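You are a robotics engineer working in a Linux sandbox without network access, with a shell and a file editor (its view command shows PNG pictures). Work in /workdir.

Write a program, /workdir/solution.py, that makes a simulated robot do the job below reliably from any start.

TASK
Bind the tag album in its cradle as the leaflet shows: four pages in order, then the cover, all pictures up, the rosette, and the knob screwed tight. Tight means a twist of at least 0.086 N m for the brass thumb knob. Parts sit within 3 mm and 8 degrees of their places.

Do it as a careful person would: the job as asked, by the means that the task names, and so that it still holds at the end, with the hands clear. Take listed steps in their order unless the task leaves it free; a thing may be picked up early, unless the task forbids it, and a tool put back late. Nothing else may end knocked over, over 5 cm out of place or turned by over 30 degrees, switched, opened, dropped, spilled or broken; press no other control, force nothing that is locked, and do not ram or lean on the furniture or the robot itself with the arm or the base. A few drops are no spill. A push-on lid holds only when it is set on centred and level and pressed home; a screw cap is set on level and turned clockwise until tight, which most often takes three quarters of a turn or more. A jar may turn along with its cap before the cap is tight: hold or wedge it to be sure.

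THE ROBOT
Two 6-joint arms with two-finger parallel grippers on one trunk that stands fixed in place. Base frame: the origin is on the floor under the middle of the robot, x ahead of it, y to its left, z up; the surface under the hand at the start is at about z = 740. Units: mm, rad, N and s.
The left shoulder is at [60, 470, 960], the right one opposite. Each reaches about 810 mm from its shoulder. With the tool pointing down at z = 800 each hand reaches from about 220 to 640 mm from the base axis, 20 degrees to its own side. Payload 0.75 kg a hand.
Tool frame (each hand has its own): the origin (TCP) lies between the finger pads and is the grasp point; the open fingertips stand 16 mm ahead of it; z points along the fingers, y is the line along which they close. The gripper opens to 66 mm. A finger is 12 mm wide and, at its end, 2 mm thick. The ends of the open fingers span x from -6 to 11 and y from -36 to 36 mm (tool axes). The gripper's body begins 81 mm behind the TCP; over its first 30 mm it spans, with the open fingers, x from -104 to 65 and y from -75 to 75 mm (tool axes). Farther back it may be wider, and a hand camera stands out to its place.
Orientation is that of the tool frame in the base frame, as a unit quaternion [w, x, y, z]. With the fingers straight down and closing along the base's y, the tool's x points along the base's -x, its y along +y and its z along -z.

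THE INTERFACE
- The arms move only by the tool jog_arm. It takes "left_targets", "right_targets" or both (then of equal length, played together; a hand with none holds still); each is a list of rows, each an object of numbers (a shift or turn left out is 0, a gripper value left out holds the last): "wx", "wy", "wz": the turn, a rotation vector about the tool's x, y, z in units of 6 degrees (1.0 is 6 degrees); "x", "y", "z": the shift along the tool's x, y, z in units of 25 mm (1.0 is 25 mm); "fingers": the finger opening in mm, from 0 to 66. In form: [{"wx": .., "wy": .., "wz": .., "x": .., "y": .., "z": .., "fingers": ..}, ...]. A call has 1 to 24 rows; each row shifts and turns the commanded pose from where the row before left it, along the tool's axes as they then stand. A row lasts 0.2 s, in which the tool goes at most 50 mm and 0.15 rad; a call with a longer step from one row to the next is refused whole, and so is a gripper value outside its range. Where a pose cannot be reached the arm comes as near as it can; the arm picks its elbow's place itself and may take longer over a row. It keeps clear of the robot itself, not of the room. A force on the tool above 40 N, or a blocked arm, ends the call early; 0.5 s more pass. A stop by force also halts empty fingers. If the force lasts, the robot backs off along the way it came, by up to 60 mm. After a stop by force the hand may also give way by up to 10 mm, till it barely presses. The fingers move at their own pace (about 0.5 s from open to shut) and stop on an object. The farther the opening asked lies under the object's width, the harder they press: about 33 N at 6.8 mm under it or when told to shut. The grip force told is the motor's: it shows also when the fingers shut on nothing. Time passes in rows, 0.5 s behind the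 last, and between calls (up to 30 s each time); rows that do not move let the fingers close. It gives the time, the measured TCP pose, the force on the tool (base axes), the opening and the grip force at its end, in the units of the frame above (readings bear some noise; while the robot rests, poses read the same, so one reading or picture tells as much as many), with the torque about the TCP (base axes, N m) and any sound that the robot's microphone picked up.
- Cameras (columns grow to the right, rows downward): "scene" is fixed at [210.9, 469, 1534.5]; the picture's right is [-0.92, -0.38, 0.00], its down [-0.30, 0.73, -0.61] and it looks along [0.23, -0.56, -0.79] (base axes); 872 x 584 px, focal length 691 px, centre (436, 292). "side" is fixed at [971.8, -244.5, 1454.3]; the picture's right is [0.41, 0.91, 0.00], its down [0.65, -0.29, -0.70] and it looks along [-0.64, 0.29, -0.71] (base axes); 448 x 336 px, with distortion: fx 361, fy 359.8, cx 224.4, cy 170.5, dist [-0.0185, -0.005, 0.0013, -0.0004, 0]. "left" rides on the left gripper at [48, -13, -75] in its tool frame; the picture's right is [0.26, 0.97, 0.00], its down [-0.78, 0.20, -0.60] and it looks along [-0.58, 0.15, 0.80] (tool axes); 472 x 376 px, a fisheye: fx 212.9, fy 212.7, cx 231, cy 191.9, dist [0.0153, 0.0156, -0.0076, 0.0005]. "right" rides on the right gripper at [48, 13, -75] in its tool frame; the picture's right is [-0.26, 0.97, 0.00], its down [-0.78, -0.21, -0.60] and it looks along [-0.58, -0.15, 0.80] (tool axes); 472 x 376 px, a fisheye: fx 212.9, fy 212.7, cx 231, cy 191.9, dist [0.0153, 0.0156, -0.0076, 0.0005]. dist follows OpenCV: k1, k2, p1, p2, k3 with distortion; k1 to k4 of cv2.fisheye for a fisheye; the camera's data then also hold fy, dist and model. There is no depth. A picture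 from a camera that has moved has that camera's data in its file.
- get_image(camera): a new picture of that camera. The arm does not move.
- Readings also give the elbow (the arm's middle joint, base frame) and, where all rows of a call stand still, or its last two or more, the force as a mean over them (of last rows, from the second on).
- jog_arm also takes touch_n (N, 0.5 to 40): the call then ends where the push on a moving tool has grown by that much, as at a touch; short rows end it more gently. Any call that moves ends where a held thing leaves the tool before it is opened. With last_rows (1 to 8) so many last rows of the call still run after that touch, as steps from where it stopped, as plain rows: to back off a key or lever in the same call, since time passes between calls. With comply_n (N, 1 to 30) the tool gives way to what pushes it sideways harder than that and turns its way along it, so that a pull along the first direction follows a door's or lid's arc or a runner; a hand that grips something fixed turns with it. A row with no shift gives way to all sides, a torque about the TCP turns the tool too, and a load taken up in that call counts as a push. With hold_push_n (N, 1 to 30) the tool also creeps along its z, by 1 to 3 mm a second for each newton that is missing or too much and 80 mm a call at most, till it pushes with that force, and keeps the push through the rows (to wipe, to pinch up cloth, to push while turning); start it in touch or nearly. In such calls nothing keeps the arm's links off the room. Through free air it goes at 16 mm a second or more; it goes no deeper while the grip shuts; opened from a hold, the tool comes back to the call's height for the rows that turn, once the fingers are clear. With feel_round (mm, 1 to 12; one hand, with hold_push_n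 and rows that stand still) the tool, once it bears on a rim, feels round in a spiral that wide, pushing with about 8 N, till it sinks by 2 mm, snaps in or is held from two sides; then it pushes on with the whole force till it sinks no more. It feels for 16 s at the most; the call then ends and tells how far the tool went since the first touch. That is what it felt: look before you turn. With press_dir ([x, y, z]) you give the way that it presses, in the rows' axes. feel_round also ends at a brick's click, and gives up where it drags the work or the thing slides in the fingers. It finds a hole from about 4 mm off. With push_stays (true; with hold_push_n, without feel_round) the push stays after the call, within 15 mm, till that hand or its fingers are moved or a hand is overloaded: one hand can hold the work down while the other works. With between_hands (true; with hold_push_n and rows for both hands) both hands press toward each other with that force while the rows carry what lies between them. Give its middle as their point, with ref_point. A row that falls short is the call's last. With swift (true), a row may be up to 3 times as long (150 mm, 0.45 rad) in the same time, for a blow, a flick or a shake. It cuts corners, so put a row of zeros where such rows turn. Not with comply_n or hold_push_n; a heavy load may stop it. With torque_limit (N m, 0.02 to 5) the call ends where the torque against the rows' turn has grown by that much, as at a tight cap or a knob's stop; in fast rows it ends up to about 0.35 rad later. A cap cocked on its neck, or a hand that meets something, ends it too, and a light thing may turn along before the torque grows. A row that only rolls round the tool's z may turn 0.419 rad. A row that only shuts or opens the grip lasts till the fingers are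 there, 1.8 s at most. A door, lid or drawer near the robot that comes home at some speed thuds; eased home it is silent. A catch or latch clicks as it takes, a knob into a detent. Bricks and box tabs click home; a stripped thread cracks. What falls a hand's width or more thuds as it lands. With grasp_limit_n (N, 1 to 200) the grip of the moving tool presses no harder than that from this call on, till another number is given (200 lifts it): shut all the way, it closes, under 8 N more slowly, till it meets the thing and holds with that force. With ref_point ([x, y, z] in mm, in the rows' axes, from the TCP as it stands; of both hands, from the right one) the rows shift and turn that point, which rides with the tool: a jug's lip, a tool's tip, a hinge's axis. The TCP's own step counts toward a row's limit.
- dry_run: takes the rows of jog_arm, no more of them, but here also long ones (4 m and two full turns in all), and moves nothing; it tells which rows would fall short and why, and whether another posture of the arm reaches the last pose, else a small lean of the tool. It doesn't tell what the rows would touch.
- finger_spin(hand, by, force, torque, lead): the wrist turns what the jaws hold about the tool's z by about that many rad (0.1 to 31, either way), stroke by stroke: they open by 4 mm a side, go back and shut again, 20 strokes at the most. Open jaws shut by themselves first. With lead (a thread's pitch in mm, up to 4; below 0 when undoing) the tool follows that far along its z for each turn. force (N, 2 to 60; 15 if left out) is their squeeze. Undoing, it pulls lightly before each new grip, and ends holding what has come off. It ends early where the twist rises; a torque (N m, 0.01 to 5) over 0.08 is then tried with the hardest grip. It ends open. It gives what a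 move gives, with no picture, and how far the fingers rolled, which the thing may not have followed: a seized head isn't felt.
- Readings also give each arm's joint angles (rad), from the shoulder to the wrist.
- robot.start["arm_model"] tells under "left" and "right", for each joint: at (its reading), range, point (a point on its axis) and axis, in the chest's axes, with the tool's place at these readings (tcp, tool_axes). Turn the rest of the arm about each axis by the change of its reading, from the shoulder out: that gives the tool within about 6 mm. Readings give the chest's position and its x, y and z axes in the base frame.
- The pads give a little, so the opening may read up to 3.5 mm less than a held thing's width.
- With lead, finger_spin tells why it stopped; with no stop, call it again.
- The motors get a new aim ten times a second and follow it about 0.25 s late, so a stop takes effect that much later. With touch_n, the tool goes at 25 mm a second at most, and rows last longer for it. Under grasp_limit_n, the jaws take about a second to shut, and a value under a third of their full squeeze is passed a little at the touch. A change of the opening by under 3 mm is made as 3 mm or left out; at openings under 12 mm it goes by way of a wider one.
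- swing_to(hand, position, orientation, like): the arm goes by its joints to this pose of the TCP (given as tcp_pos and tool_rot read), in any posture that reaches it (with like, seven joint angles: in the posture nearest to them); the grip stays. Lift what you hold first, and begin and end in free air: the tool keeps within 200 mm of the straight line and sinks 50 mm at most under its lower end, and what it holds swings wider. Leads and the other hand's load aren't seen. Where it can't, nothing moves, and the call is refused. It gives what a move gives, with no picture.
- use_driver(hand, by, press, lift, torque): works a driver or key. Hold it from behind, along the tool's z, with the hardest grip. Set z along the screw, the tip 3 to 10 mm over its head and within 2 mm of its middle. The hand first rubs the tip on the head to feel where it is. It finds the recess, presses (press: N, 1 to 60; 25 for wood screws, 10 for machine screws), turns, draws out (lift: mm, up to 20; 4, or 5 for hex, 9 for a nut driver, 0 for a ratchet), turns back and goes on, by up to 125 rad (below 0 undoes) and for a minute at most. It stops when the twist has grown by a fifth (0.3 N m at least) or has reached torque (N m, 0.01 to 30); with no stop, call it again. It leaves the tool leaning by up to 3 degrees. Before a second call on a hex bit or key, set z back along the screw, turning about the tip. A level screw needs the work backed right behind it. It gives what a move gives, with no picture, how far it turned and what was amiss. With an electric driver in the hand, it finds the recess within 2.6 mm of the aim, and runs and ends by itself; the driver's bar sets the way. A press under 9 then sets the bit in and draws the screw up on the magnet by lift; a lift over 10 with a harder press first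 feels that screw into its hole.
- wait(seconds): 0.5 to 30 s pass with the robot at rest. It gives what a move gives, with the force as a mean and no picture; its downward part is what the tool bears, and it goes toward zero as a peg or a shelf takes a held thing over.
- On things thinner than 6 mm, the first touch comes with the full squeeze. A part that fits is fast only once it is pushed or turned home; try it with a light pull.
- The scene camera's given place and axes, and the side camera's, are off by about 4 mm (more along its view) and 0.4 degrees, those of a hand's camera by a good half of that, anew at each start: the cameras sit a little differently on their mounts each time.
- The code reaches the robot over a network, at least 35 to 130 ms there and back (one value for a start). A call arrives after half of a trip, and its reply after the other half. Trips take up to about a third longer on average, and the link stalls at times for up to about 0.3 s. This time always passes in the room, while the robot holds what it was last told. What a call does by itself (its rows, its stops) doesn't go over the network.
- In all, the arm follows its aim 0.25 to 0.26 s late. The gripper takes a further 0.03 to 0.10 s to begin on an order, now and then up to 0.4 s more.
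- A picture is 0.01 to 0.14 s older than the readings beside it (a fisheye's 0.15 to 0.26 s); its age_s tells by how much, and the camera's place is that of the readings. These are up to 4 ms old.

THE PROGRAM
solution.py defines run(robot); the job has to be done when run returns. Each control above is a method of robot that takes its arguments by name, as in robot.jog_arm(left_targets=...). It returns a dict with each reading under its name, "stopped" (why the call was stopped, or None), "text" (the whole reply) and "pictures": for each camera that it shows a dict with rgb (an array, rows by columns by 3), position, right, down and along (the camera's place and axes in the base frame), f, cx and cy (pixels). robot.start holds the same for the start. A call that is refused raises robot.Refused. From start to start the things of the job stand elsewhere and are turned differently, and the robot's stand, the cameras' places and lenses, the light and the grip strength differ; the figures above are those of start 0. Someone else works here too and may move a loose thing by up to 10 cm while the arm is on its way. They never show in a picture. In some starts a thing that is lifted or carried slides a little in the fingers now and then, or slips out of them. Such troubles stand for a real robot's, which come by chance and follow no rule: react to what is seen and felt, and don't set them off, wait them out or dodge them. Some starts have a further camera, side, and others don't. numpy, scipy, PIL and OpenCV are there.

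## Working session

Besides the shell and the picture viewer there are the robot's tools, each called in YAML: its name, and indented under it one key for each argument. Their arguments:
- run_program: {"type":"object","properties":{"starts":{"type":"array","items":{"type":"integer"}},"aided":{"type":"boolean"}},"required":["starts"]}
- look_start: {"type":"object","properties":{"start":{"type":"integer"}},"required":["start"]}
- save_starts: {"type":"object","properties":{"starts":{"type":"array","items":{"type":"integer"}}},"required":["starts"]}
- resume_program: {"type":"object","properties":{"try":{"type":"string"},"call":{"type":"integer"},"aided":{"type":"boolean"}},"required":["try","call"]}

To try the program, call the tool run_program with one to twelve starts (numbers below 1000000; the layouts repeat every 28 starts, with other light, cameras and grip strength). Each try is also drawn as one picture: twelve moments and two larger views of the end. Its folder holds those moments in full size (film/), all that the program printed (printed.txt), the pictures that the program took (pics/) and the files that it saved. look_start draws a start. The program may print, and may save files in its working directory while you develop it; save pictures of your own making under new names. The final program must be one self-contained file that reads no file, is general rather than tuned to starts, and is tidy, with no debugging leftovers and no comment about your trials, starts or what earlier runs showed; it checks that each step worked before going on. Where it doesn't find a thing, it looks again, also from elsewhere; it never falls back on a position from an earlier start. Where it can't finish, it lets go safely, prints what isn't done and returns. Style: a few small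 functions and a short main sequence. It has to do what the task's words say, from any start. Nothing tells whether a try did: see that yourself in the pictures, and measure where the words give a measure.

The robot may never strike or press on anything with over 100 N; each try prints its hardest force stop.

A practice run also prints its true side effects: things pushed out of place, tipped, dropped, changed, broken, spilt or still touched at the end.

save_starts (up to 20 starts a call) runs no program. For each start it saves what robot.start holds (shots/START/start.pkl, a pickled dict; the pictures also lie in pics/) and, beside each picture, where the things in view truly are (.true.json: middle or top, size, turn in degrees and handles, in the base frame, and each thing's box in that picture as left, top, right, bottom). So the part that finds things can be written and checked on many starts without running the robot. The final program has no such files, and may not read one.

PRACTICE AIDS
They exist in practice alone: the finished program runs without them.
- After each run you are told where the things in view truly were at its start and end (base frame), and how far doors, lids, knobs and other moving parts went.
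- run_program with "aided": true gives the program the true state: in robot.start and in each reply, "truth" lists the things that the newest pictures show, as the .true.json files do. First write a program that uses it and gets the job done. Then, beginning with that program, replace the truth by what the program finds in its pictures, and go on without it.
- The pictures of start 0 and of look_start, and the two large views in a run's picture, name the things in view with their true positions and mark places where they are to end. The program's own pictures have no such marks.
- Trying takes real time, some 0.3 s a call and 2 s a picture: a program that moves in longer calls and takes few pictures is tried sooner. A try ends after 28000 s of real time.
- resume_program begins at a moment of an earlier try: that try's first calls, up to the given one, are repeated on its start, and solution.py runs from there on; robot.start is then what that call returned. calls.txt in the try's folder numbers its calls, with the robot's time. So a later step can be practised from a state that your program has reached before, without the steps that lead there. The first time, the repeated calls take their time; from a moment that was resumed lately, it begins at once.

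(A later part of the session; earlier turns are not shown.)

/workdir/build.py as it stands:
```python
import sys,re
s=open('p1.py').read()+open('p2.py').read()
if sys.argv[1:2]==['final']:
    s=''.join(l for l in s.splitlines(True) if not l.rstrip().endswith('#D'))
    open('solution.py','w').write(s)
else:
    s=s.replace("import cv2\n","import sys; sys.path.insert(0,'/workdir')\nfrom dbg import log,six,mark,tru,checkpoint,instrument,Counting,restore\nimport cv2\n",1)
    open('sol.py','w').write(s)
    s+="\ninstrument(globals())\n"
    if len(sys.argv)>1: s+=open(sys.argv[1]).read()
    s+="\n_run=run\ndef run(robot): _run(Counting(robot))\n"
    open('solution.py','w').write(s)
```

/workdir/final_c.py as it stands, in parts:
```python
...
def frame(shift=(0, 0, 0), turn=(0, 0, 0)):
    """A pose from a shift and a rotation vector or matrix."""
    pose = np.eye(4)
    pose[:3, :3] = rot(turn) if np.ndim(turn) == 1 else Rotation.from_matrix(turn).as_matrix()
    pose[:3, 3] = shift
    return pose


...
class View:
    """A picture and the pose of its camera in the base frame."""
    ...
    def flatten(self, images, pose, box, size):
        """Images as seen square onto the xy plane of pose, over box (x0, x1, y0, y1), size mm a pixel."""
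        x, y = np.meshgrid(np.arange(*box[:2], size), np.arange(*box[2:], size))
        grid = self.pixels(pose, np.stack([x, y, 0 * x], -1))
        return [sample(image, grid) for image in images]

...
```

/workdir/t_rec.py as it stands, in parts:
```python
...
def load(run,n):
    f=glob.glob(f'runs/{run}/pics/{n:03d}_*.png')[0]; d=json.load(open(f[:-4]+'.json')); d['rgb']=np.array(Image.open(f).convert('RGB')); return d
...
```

```bash
cd /workdir; python3 build.py final && awk 'length>120' solution.py; python3 -c "import solution"; cp solution.py final_c.py; grep -n "log(\|#D\|tru(\|open(\|print(" solution.py; python3 -m pyflakes solution.py 2>&1 | head; wc -l solution.py; grep -a "DROPPED\|  lies\|TROUBLE\|  grip " runs/039_start178/log.txt | cut -c1-150
```

```text
213:        red, green, blue = cv2.split(np.log(cv2.GaussianBlur(rgb, (0, 0), blur) + 12))
286:    near, far = np.log(inside), np.log(outside)
1199:            print("Trouble:", trouble)
1211:        print(f"Not done: binding in the {part.name}")
1213:        print("Not done: sliding the board back")
python3.13: No module named pyflakes
1215 solution.py
  lies right [-104.4 -191.3   13.    -0.    -0.2   -0.3] grasps [0, 0, 0] grabs 0
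    grip 53.00 16.20 [0.6 0.5 0. ] depth -8.12
DROPPED [-0.7 52.7  0. ] 53.10
TROUBLE dropped on purpose
  lies left [-28.4  53.4  16.4  -9.7 -15.4 -15.2] grasps [15, -12, 15] grabs 0
TROUBLE stopped in row 2 (left hand): the held thing left the tool; the commanded pose is now the measured one
  lies left [-28.4  56.8  15.2  -9.2 -19.1 -28.4] grasps [] grabs 1
TROUBLE the pink page could not be gripped where it lay, so it has been pushed aside
  lies left [-41.5  48.5  15.  -11.5  -5.2  34. ] grasps [15, 15, 15] grabs 0
  lies right [-39.1  45.4  14.2 -11.4  -5.1  34. ] grasps [15, 15, 15] grabs 0
TROUBLE the pink page could not be gripped where it lay, so it has been pushed aside
```

run_program:
  starts: [423,425,427,429,431,434,436,438,439,441,443,445]
  aided: false

```text
start 423: the program ran to its end; ended at 853 s after 606 calls; force stops 0; side effects: none; picture: runs/040_start423/film.png
truly, at the start (base frame, mm): pink tag page middle [389.0, -205.0, 759.0], turned -90.0 degrees; green tag page middle [564.0, 175.0, 759.0], turned -90.0 degrees; blue tag page middle [524.0, -205.0, 759.0], turned -90.0 degrees; yellow tag page middle [364.0, 175.0, 759.0], turned -90.0 degrees; album front cover middle [464.0, 175.0, 759.0], turned -90.0 degrees; rosette washer middle [394.0, -75.0, 759.0], turned -90.0 degrees; brass thumb knob middle [422.0, 58.0, 753.0], turned -127.0 degrees; album back cover middle [494.0, -15.0, 774.0], turned -90.0 degrees; album project board middle [464.0, -15.0, 762.0], turned -90.0 degrees
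truly, at the end (base frame, mm): pink tag page middle [487.0, -7.0, 764.0], turned -90.0 degrees; green tag page middle [487.0, -7.0, 767.0], turned -90.0 degrees; blue tag page middle [487.0, -7.0, 769.0], turned -90.0 degrees; yellow tag page middle [487.0, -7.0, 772.0], turned -90.0 degrees; album front cover middle [487.0, -7.0, 774.0], turned -90.0 degrees; rosette washer middle [487.0, 37.0, 777.0], turned -90.0 degrees; brass thumb knob middle [488.0, 37.0, 783.0], turned -158.0 degrees

start 425: the program ran to its end; ended at 940 s after 641 calls; force stops 0; side effects: none; picture: runs/040_start425/film.png
truly, at the start (base frame, mm): pink tag page middle [439.0, -305.0, 759.0], turned -90.0 degrees; green tag page middle [614.0, 75.0, 759.0], turned -90.0 degrees; blue tag page middle [574.0, -305.0, 759.0], turned -90.0 degrees; yellow tag page middle [414.0, 75.0, 759.0], turned -90.0 degrees; album front cover middle [514.0, 75.0, 759.0], turned -90.0 degrees; rosette washer middle [444.0, -175.0, 759.0], turned -90.0 degrees; brass thumb knob middle [454.0, -126.0, 753.0], turned 38.0 degrees; album project board middle [514.0, -115.0, 762.0], turned -90.0 degrees; album back cover middle [544.0, -115.0, 774.0], turned -90.0 degrees
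truly, at the end (base frame, mm): pink tag page middle [540.0, -109.0, 764.0], turned -90.0 degrees; green tag page middle [540.0, -109.0, 767.0], turned -90.0 degrees; blue tag page middle [540.0, -109.0, 769.0], turned -90.0 degrees; yellow tag page middle [540.0, -109.0, 772.0], turned -90.0 degrees; album front cover middle [540.0, -108.0, 774.0], turned -90.0 degrees; rosette washer middle [540.0, -65.0, 777.0], turned -92.0 degrees; brass thumb knob middle [540.0, -64.0, 783.0], turned 6.0 degrees; album project board middle [510.0, -109.0, 762.0], turned -90.0 degrees; album back cover middle [540.0, -108.0, 774.0], turned -90.0 degrees

start 427: the program ran to its end; ended at 827 s after 577 calls; force stops 0; side effects: none; picture: runs/040_start427/film.png
truly, at the start (base frame, mm): pink tag page middle [339.0, -205.0, 759.0], turned -90.0 degrees; green tag page middle [514.0, 175.0, 759.0], turned -90.0 degrees; blue tag page middle [474.0, -205.0, 759.0], turned -90.0 degrees; yellow tag page middle [314.0, 175.0, 759.0], turned -90.0 degrees; album front cover middle [414.0, 175.0, 759.0], turned -90.0 degrees; rosette washer middle [344.0, -75.0, 759.0], turned -90.0 degrees; brass thumb knob middle [388.0, 68.0, 753.0], turned -96.0 degrees; album back cover middle [444.0, -15.0, 774.0], turned -90.0 degrees; album project board middle [414.0, -15.0, 762.0], turned -90.0 degrees; album leaflet middle [741.0, -4.0, 873.0], turned -95.0 degrees
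truly, at the end (base frame, mm): pink tag page middle [441.0, -13.0, 764.0], turned -89.0 degrees; green tag page middle [441.0, -13.0, 767.0], turned -89.0 degrees; blue tag page middle [441.0, -13.0, 769.0], turned -89.0 degrees; yellow tag page middle [441.0, -13.0, 772.0], turned -89.0 degrees; album front cover middle [441.0, -12.0, 774.0], turned -89.0 degrees; rosette washer middle [440.0, 32.0, 777.0], turned -90.0 degrees; brass thumb knob middle [441.0, 31.0, 783.0], turned -118.0 degrees

start 429: the program ran to its end; ended at 952 s after 643 calls; force stops 0; side effects: none; picture: runs/040_start429/film.png
truly, at the start (base frame, mm): pink tag page middle [389.0, -255.0, 759.0], turned -90.0 degrees; green tag page middle [564.0, 125.0, 759.0], turned -90.0 degrees; blue tag page middle [524.0, -255.0, 759.0], turned -90.0 degrees; yellow tag page middle [364.0, 125.0, 759.0], turned -90.0 degrees; album front cover middle [464.0, 125.0, 759.0], turned -90.0 degrees; rosette washer middle [394.0, -125.0, 759.0], turned -90.0 degrees; brass thumb knob middle [419.0, 26.0, 753.0], turned -175.0 degrees; album back cover middle [494.0, -65.0, 774.0], turned -90.0 degrees; album project board middle [464.0, -65.0, 762.0], turned -90.0 degrees; album leaflet middle [770.0, -91.0, 873.0], turned -81.0 degrees
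truly, at the end (base frame, mm): pink tag page middle [487.0, -57.0, 764.0], turned -91.0 degrees; green tag page middle [487.0, -57.0, 767.0], turned -91.0 degrees; blue tag page middle [487.0, -57.0, 769.0], turned -91.0 degrees; yellow tag page middle [487.0, -57.0, 772.0], turned -91.0 degrees; album front cover middle [487.0, -57.0, 774.0], turned -91.0 degrees; rosette washer middle [488.0, -13.0, 777.0], turned -91.0 degrees; brass thumb knob middle [488.0, -13.0, 783.0], turned 152.0 degrees; album back cover middle [487.0, -57.0, 774.0], turned -91.0 degrees; album project board middle [457.0, -57.0, 762.0], turned -90.0 degrees
Trouble: stopped in row 11 (left hand): the held thing left the tool; the commanded pose is now the measured one

start 431: the program ran to its end; ended at 965 s after 659 calls; force stops 0; side effects: none; picture: runs/040_start431/film.png
truly, at the start (base frame, mm): pink tag page middle [439.0, -155.0, 759.0], turned -90.0 degrees; green tag page middle [614.0, 225.0, 759.0], turned -90.0 degrees; blue tag page middle [574.0, -155.0, 759.0], turned -90.0 degrees; yellow tag page middle [414.0, 225.0, 759.0], turned -90.0 degrees; album front cover middle [514.0, 225.0, 759.0], turned -90.0 degrees; rosette washer middle [444.0, -25.0, 759.0], turned -90.0 degrees; brass thumb knob middle [457.0, 42.0, 753.0], turned -164.0 degrees; album project board middle [514.0, 35.0, 762.0], turned -90.0 degrees; album back cover middle [544.0, 35.0, 774.0], turned -90.0 degrees
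truly, at the end (base frame, mm): yellow tag page middle [540.0, 28.0, 772.0], turned -90.0 degrees; album front cover middle [540.0, 28.0, 774.0], turned -91.0 degrees; rosette washer middle [541.0, 71.0, 777.0], turned -92.0 degrees; brass thumb knob middle [541.0, 72.0, 783.0], turned 176.0 degrees

start 434: the program ran to its end; ended at 905 s after 607 calls; force stops 0; side effects: none; picture: runs/040_start434/film.png
truly, at the start (base frame, mm): pink tag page middle [439.0, -155.0, 759.0], turned -90.0 degrees; green tag page middle [614.0, 225.0, 759.0], turned -90.0 degrees; blue tag page middle [574.0, -155.0, 759.0], turned -90.0 degrees; yellow tag page middle [414.0, 225.0, 759.0], turned -90.0 degrees; album front cover middle [514.0, 225.0, 759.0], turned -90.0 degrees; rosette washer middle [444.0, -25.0, 759.0], turned -90.0 degrees; brass thumb knob middle [526.0, 124.0, 753.0], turned 138.0 degrees; album project board middle [514.0, 35.0, 762.0], turned -90.0 degrees; album back cover middle [544.0, 35.0, 774.0], turned -90.0 degrees
truly, at the end (base frame, mm): pink tag page middle [539.0, 29.0, 764.0], turned -93.0 degrees; green tag page middle [539.0, 29.0, 767.0], turned -93.0 degrees; blue tag page middle [539.0, 29.0, 769.0], turned -93.0 degrees; yellow tag page middle [539.0, 29.0, 772.0], turned -93.0 degrees; album front cover middle [539.0, 29.0, 774.0], turned -93.0 degrees; rosette washer middle [540.0, 73.0, 777.0], turned -93.0 degrees; brass thumb knob middle [541.0, 73.0, 783.0], turned 99.0 degrees

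start 436: the program ran to its end; ended at 872 s after 610 calls; force stops 0; side effects: none; picture: runs/040_start436/film.png
truly, at the start (base frame, mm): pink tag page middle [439.0, -205.0, 759.0], turned -90.0 degrees; green tag page middle [614.0, 175.0, 759.0], turned -90.0 degrees; blue tag page middle [574.0, -205.0, 759.0], turned -90.0 degrees; yellow tag page middle [414.0, 175.0, 759.0], turned -90.0 degrees; album front cover middle [514.0, 175.0, 759.0], turned -90.0 degrees; rosette washer middle [444.0, -75.0, 759.0], turned -90.0 degrees; brass thumb knob middle [451.0, 71.0, 753.0], turned 111.0 degrees; album project board middle [514.0, -15.0, 762.0], turned -90.0 degrees; album back cover middle [544.0, -15.0, 774.0], turned -90.0 degrees; album leaflet middle [792.0, -40.0, 873.0], turned -89.0 degrees
truly, at the end (base frame, mm): pink tag page middle [541.0, -9.0, 764.0], turned -91.0 degrees; green tag page middle [541.0, -9.0, 767.0], turned -91.0 degrees; blue tag page middle [541.0, -9.0, 769.0], turned -91.0 degrees; yellow tag page middle [541.0, -9.0, 772.0], turned -91.0 degrees; album front cover middle [541.0, -9.0, 774.0], turned -91.0 degrees; rosette washer middle [541.0, 35.0, 777.0], turned -91.0 degrees; brass thumb knob middle [542.0, 35.0, 783.0], turned 88.0 degrees

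start 438: the program ran to its end; ended at 840 s after 608 calls; force stops 0; side effects: none; picture: runs/040_start438/film.png
truly, at the start (base frame, mm): pink tag page middle [439.0, -155.0, 759.0], turned -90.0 degrees; green tag page middle [614.0, 225.0, 759.0], turned -90.0 degrees; blue tag page middle [574.0, -155.0, 759.0], turned -90.0 degrees; yellow tag page middle [414.0, 225.0, 759.0], turned -90.0 degrees; album front cover middle [514.0, 225.0, 759.0], turned -90.0 degrees; rosette washer middle [444.0, -25.0, 759.0], turned -90.0 degrees; brass thumb knob middle [461.0, 120.0, 753.0], turned -52.0 degrees; album project board middle [514.0, 35.0, 762.0], turned -90.0 degrees; album back cover middle [544.0, 35.0, 774.0], turned -90.0 degrees
truly, at the end (base frame, mm): pink tag page middle [538.0, 26.0, 764.0], turned -93.0 degrees; green tag page middle [538.0, 27.0, 767.0], turned -93.0 degrees; blue tag page middle [538.0, 27.0, 769.0], turned -93.0 degrees; yellow tag page middle [538.0, 27.0, 772.0], turned -93.0 degrees; album front cover middle [538.0, 27.0, 774.0], turned -93.0 degrees; rosette washer middle [540.0, 70.0, 777.0], turned -94.0 degrees; brass thumb knob middle [540.0, 71.0, 783.0], turned -85.0 degrees

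start 439: the program ran to its end; ended at 1103 s after 784 calls; force stops 0; side effects: none; picture: runs/040_start439/film.png
truly, at the start (base frame, mm): pink tag page middle [439.0, -255.0, 759.0], turned -90.0 degrees; green tag page middle [614.0, 125.0, 759.0], turned -90.0 degrees; blue tag page middle [574.0, -255.0, 759.0], turned -90.0 degrees; yellow tag page middle [414.0, 125.0, 759.0], turned -90.0 degrees; album front cover middle [514.0, 125.0, 759.0], turned -90.0 degrees; rosette washer middle [444.0, -125.0, 759.0], turned -90.0 degrees; brass thumb knob middle [535.0, 26.0, 753.0], turned 74.0 degrees; album project board middle [514.0, -65.0, 762.0], turned -90.0 degrees; album back cover middle [544.0, -65.0, 774.0], turned -90.0 degrees
truly, at the end (base frame, mm): pink tag page middle [535.0, -56.0, 764.0], turned -91.0 degrees; green tag page middle [535.0, -56.0, 767.0], turned -91.0 degrees; blue tag page middle [535.0, -56.0, 769.0], turned -91.0 degrees; yellow tag page middle [535.0, -56.0, 772.0], turned -91.0 degrees; album front cover middle [535.0, -56.0, 774.0], turned -91.0 degrees; rosette washer middle [536.0, -12.0, 777.0], turned -92.0 degrees; brass thumb knob middle [536.0, -12.0, 783.0], turned 44.0 degrees

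start 441: the program ran to its end; ended at 839 s after 561 calls; force stops 0; side effects: none; picture: runs/040_start441/film.png
truly, at the start (base frame, mm): pink tag page middle [389.0, -205.0, 759.0], turned -90.0 degrees; green tag page middle [564.0, 175.0, 759.0], turned -90.0 degrees; blue tag page middle [524.0, -205.0, 759.0], turned -90.0 degrees; yellow tag page middle [364.0, 175.0, 759.0], turned -90.0 degrees; album front cover middle [464.0, 175.0, 759.0], turned -90.0 degrees; rosette washer middle [394.0, -75.0, 759.0], turned -90.0 degrees; brass thumb knob middle [431.0, 42.0, 753.0], turned -144.0 degrees; album back cover middle [494.0, -15.0, 774.0], turned -90.0 degrees; album project board middle [464.0, -15.0, 762.0], turned -90.0 degrees
truly, at the end (base frame, mm): pink tag page middle [493.0, -11.0, 764.0], turned -90.0 degrees; green tag page middle [493.0, -11.0, 767.0], turned -90.0 degrees; blue tag page middle [493.0, -11.0, 769.0], turned -90.0 degrees; yellow tag page middle [493.0, -11.0, 772.0], turned -90.0 degrees; album front cover middle [493.0, -11.0, 774.0], turned -90.0 degrees; rosette washer middle [493.0, 33.0, 777.0], turned -90.0 degrees; brass thumb knob middle [493.0, 33.0, 783.0], turned -172.0 degrees

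start 443: the program ran to its end; ended at 1064 s after 741 calls; force stops 0; side effects: none; picture: runs/040_start443/film.png
truly, at the start (base frame, mm): pink tag page middle [439.0, -205.0, 759.0], turned -90.0 degrees; green tag page middle [614.0, 175.0, 759.0], turned -90.0 degrees; blue tag page middle [574.0, -205.0, 759.0], turned -90.0 degrees; yellow tag page middle [414.0, 175.0, 759.0], turned -90.0 degrees; album front cover middle [514.0, 175.0, 759.0], turned -90.0 degrees; rosette washer middle [444.0, -75.0, 759.0], turned -90.0 degrees; brass thumb knob middle [465.0, 68.0, 753.0], turned 126.0 degrees; album project board middle [514.0, -15.0, 762.0], turned -90.0 degrees; album back cover middle [544.0, -15.0, 774.0], turned -90.0 degrees
truly, at the end (base frame, mm): album front cover middle [547.0, -14.0, 774.0], turned -89.0 degrees; rosette washer middle [545.0, 30.0, 777.0], turned -89.0 degrees; brass thumb knob middle [546.0, 30.0, 783.0], turned 97.0 degrees
Trouble: the blue page is not where it was expected

start 445: the program ran to its end; ended at 865 s after 591 calls; force stops 0; side effects: none; picture: runs/040_start445/film.png
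truly, at the start (base frame, mm): pink tag page middle [389.0, -155.0, 759.0], turned -90.0 degrees; green tag page middle [564.0, 225.0, 759.0], turned -90.0 degrees; blue tag page middle [524.0, -155.0, 759.0], turned -90.0 degrees; yellow tag page middle [364.0, 225.0, 759.0], turned -90.0 degrees; album front cover middle [464.0, 225.0, 759.0], turned -90.0 degrees; rosette washer middle [394.0, -25.0, 759.0], turned -90.0 degrees; brass thumb knob middle [427.0, 35.0, 753.0], turned 99.0 degrees; album project board middle [464.0, 35.0, 762.0], turned -90.0 degrees; album back cover middle [494.0, 35.0, 774.0], turned -90.0 degrees
truly, at the end (base frame, mm): pink tag page middle [494.0, 30.0, 764.0], turned -92.0 degrees; green tag page middle [494.0, 30.0, 767.0], turned -92.0 degrees; blue tag page middle [494.0, 30.0, 769.0], turned -91.0 degrees; yellow tag page middle [494.0, 30.0, 772.0], turned -91.0 degrees; album front cover middle [494.0, 30.0, 774.0], turned -91.0 degrees; rosette washer middle [495.0, 74.0, 777.0], turned -93.0 degrees; brass thumb knob middle [495.0, 73.0, 783.0], turned 68.0 degrees
```

```bash
cd /workdir; cmp solution.py final_c.py && cmp solution.py runs/040_start423/solution.py && echo "same as run"; grep -c "" runs/040_*/printed.txt; cat runs/040_*/printed.txt; cat fin.py; python3 fin.py 040; ls -la v/fin.png
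```

```text
same as run
runs/040_start423/printed.txt:0
runs/040_start425/printed.txt:0
runs/040_start427/printed.txt:0
runs/040_start429/printed.txt:1
runs/040_start431/printed.txt:0
runs/040_start434/printed.txt:0
runs/040_start436/printed.txt:0
runs/040_start438/printed.txt:0
runs/040_start439/printed.txt:0
runs/040_start441/printed.txt:0
runs/040_start443/printed.txt:1
runs/040_start445/printed.txt:0
Trouble: stopped in row 11 (left hand): the held thing left the tool; the commanded pose is now the measured one
Trouble: the blue page is not where it was expected
import sys,glob,cv2,numpy as np,re
ims=[]
for d in sorted(glob.glob(f'runs/{sys.argv[1]}_start*')):
    fs=sorted(glob.glob(d+'/pics/*_left.png'),key=lambda f:int(re.search(r'(\d+)_left',f)[1]))
    nums=[int(re.search(r'(\d+)_left',f)[1]) for f in fs]
    # last long run of calls without a picture = tightening; take the third picture after it
    k=max(i for i in range(1,len(nums)) if nums[i]-nums[i-1]>12 and (i+2<len(nums)))
    im=cv2.imread(fs[min(k+2,len(fs)-1)]); im=cv2.resize(im[20:300,70:400],None,fx=1.5,fy=1.5,interpolation=cv2.INTER_CUBIC)
    cv2.putText(im,d[5:],(5,20),0,.7,(0,255,255),2); ims.append(im)
while len(ims)%3: ims.append(ims[0]*0)
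cv2.imwrite('v/fin.png',np.vstack([np.hstack(ims[i:i+3]) for i in range(0,len(ims),3)]))
-rw-r--r-- 1 agent agent 3613119 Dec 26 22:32 v/fin.png
```

View /workdir/v/fin.png

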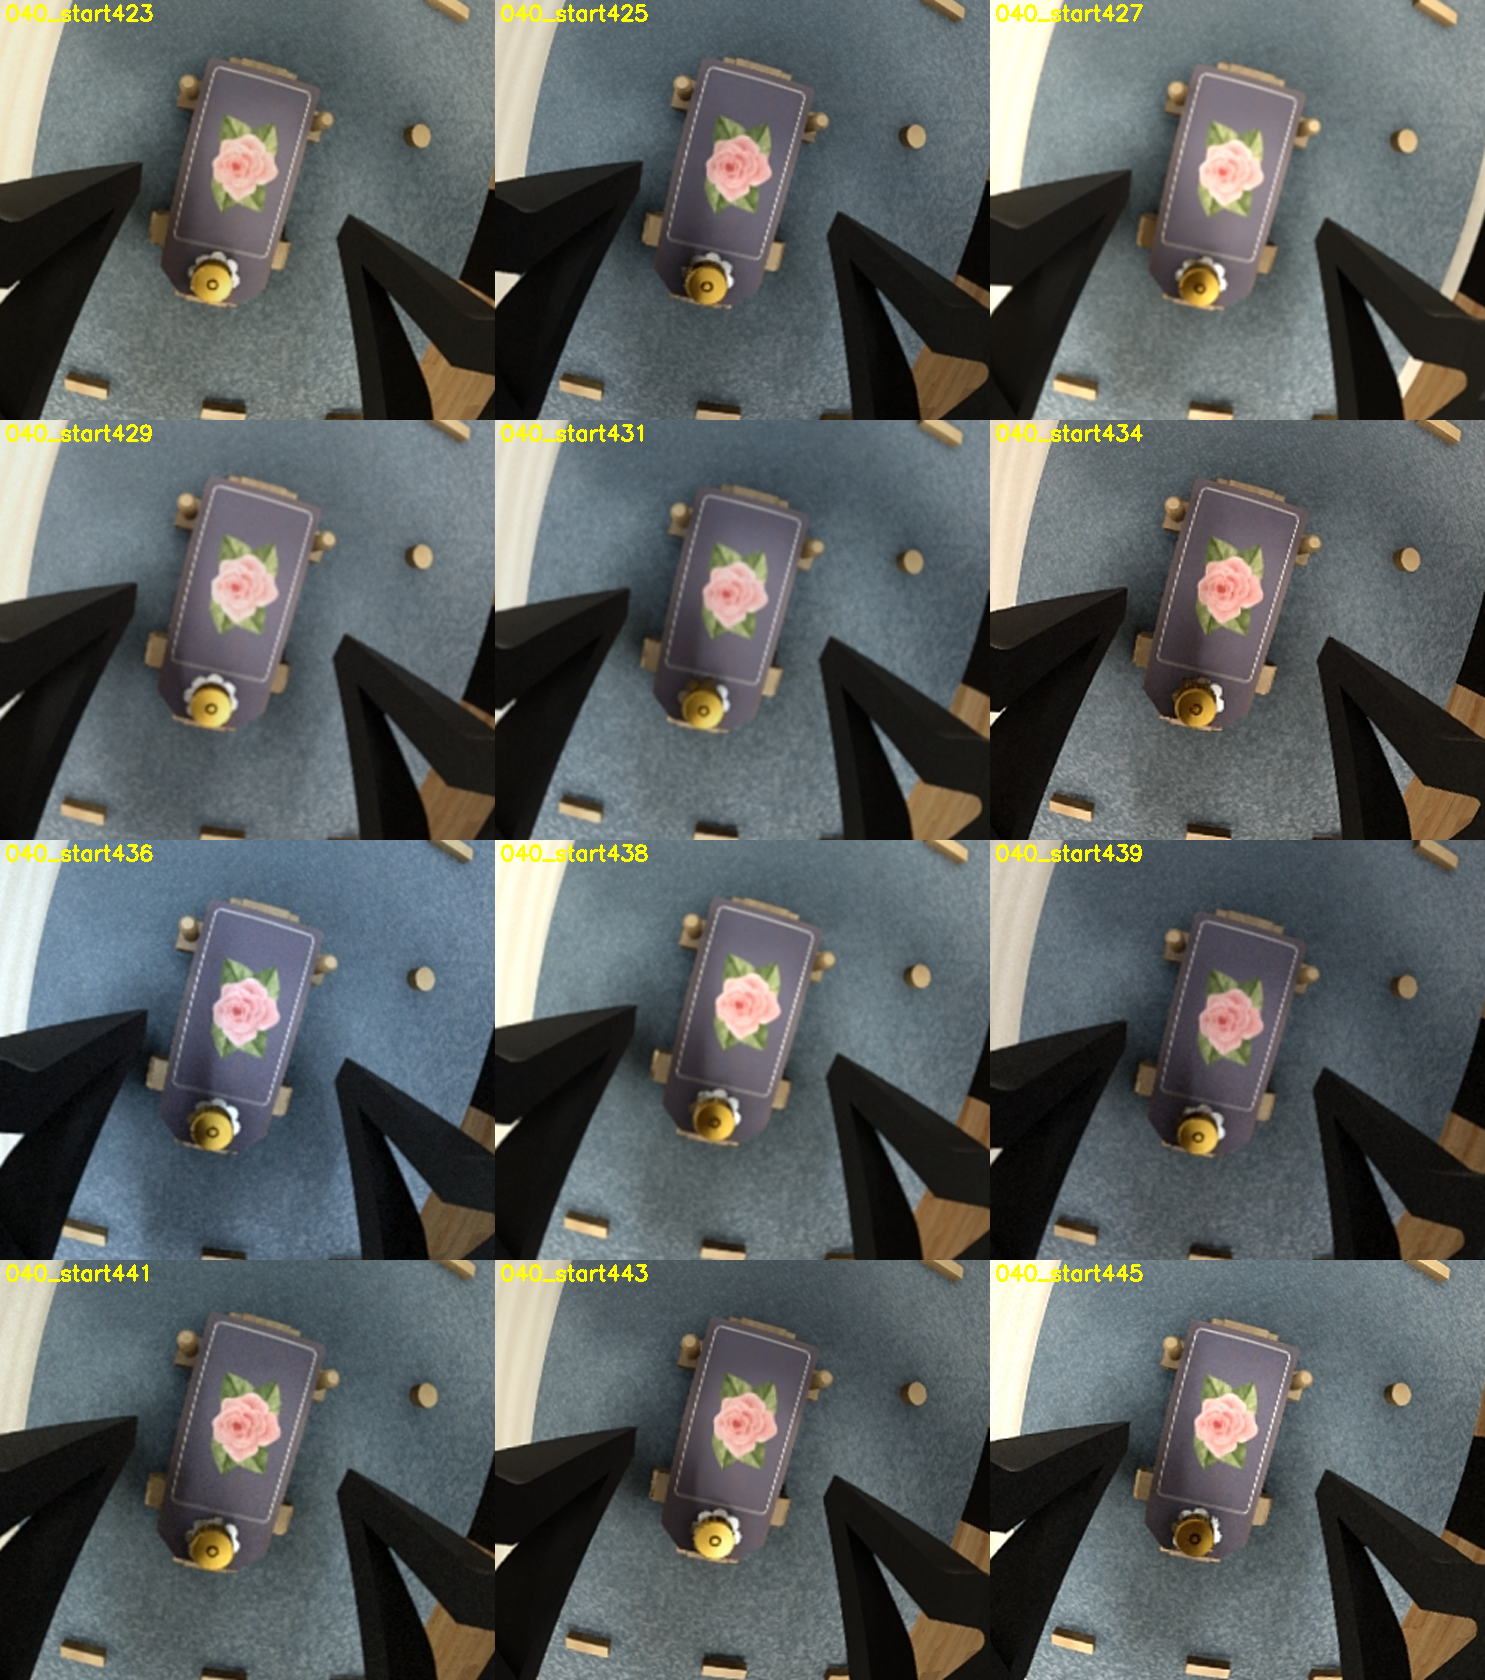

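```bash
cd /workdir; python3 - <<'E'
import glob,cv2,numpy as np,json,re
import final_c as S
rows=[]
for s in (431,443,429):
    ims=[]
    for f in sorted(glob.glob(f'runs/040_start{s}/pics/*_scene.png'))[2:]:
        d=json.load(open(f[:-4]+'.json')); d['rgb']=cv2.imread(f)[...,::-1]; v=S.View(d)
        im,=v.flatten([v.rgb],S.frame((430,20,762)),(-180,120,-300,300),1.4); im=np.uint8(im)[...,::-1].copy()
        cv2.putText(im,f"{s} {f.split('/')[-1][:3]}",(4,18),0,.55,(0,255,255),2); ims.append(im)
    print(s,len(ims)); ims=ims[:9]
    while len(ims)<9: ims.append(ims[0]*0)
    rows.append(np.hstack(ims))
cv2.imwrite('v/b.png',np.vstack(rows))
E
```

```text
431 8
443 9
429 9
```

View /workdir/v/b.png

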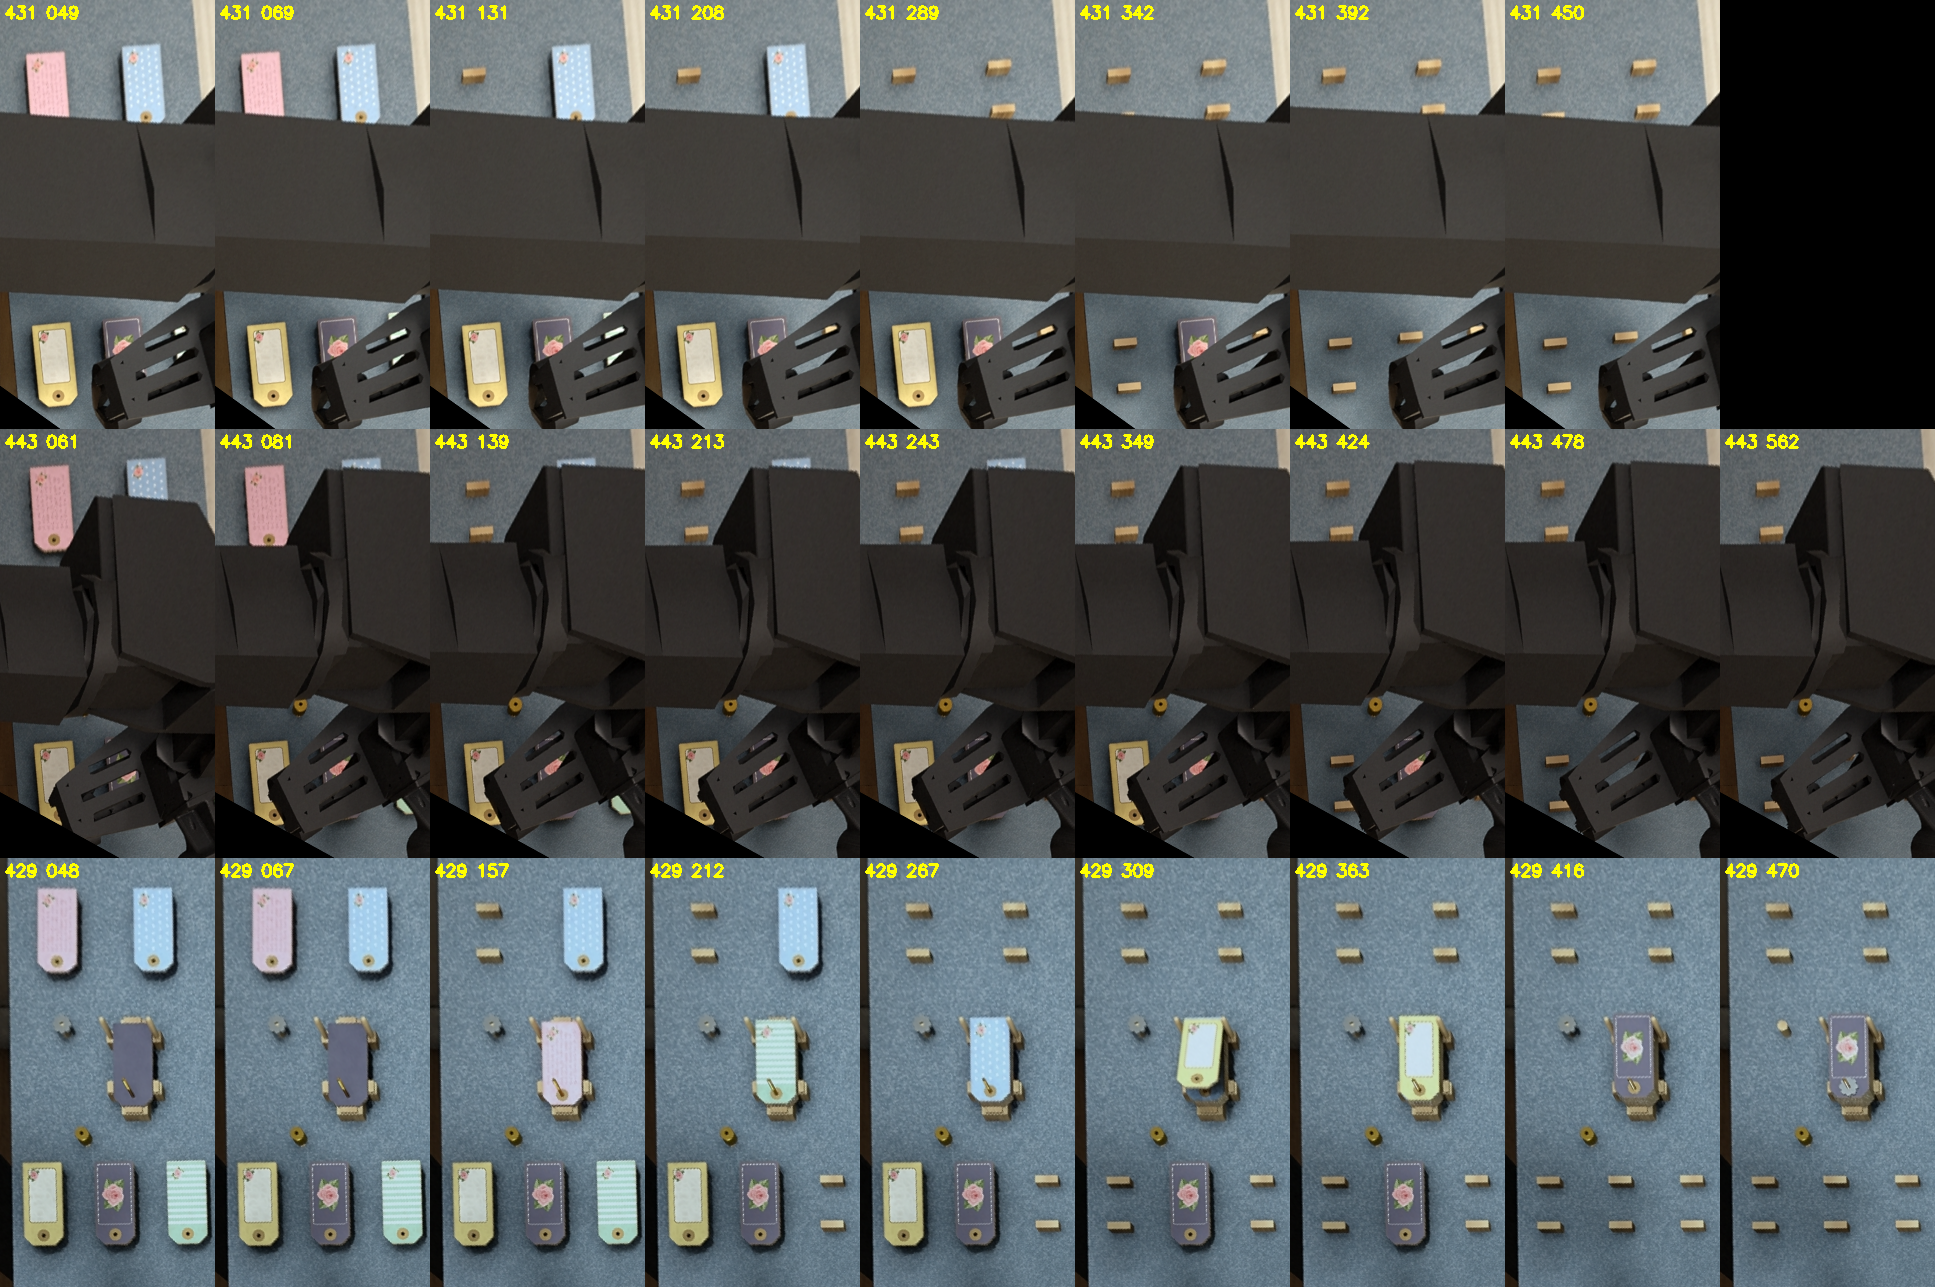

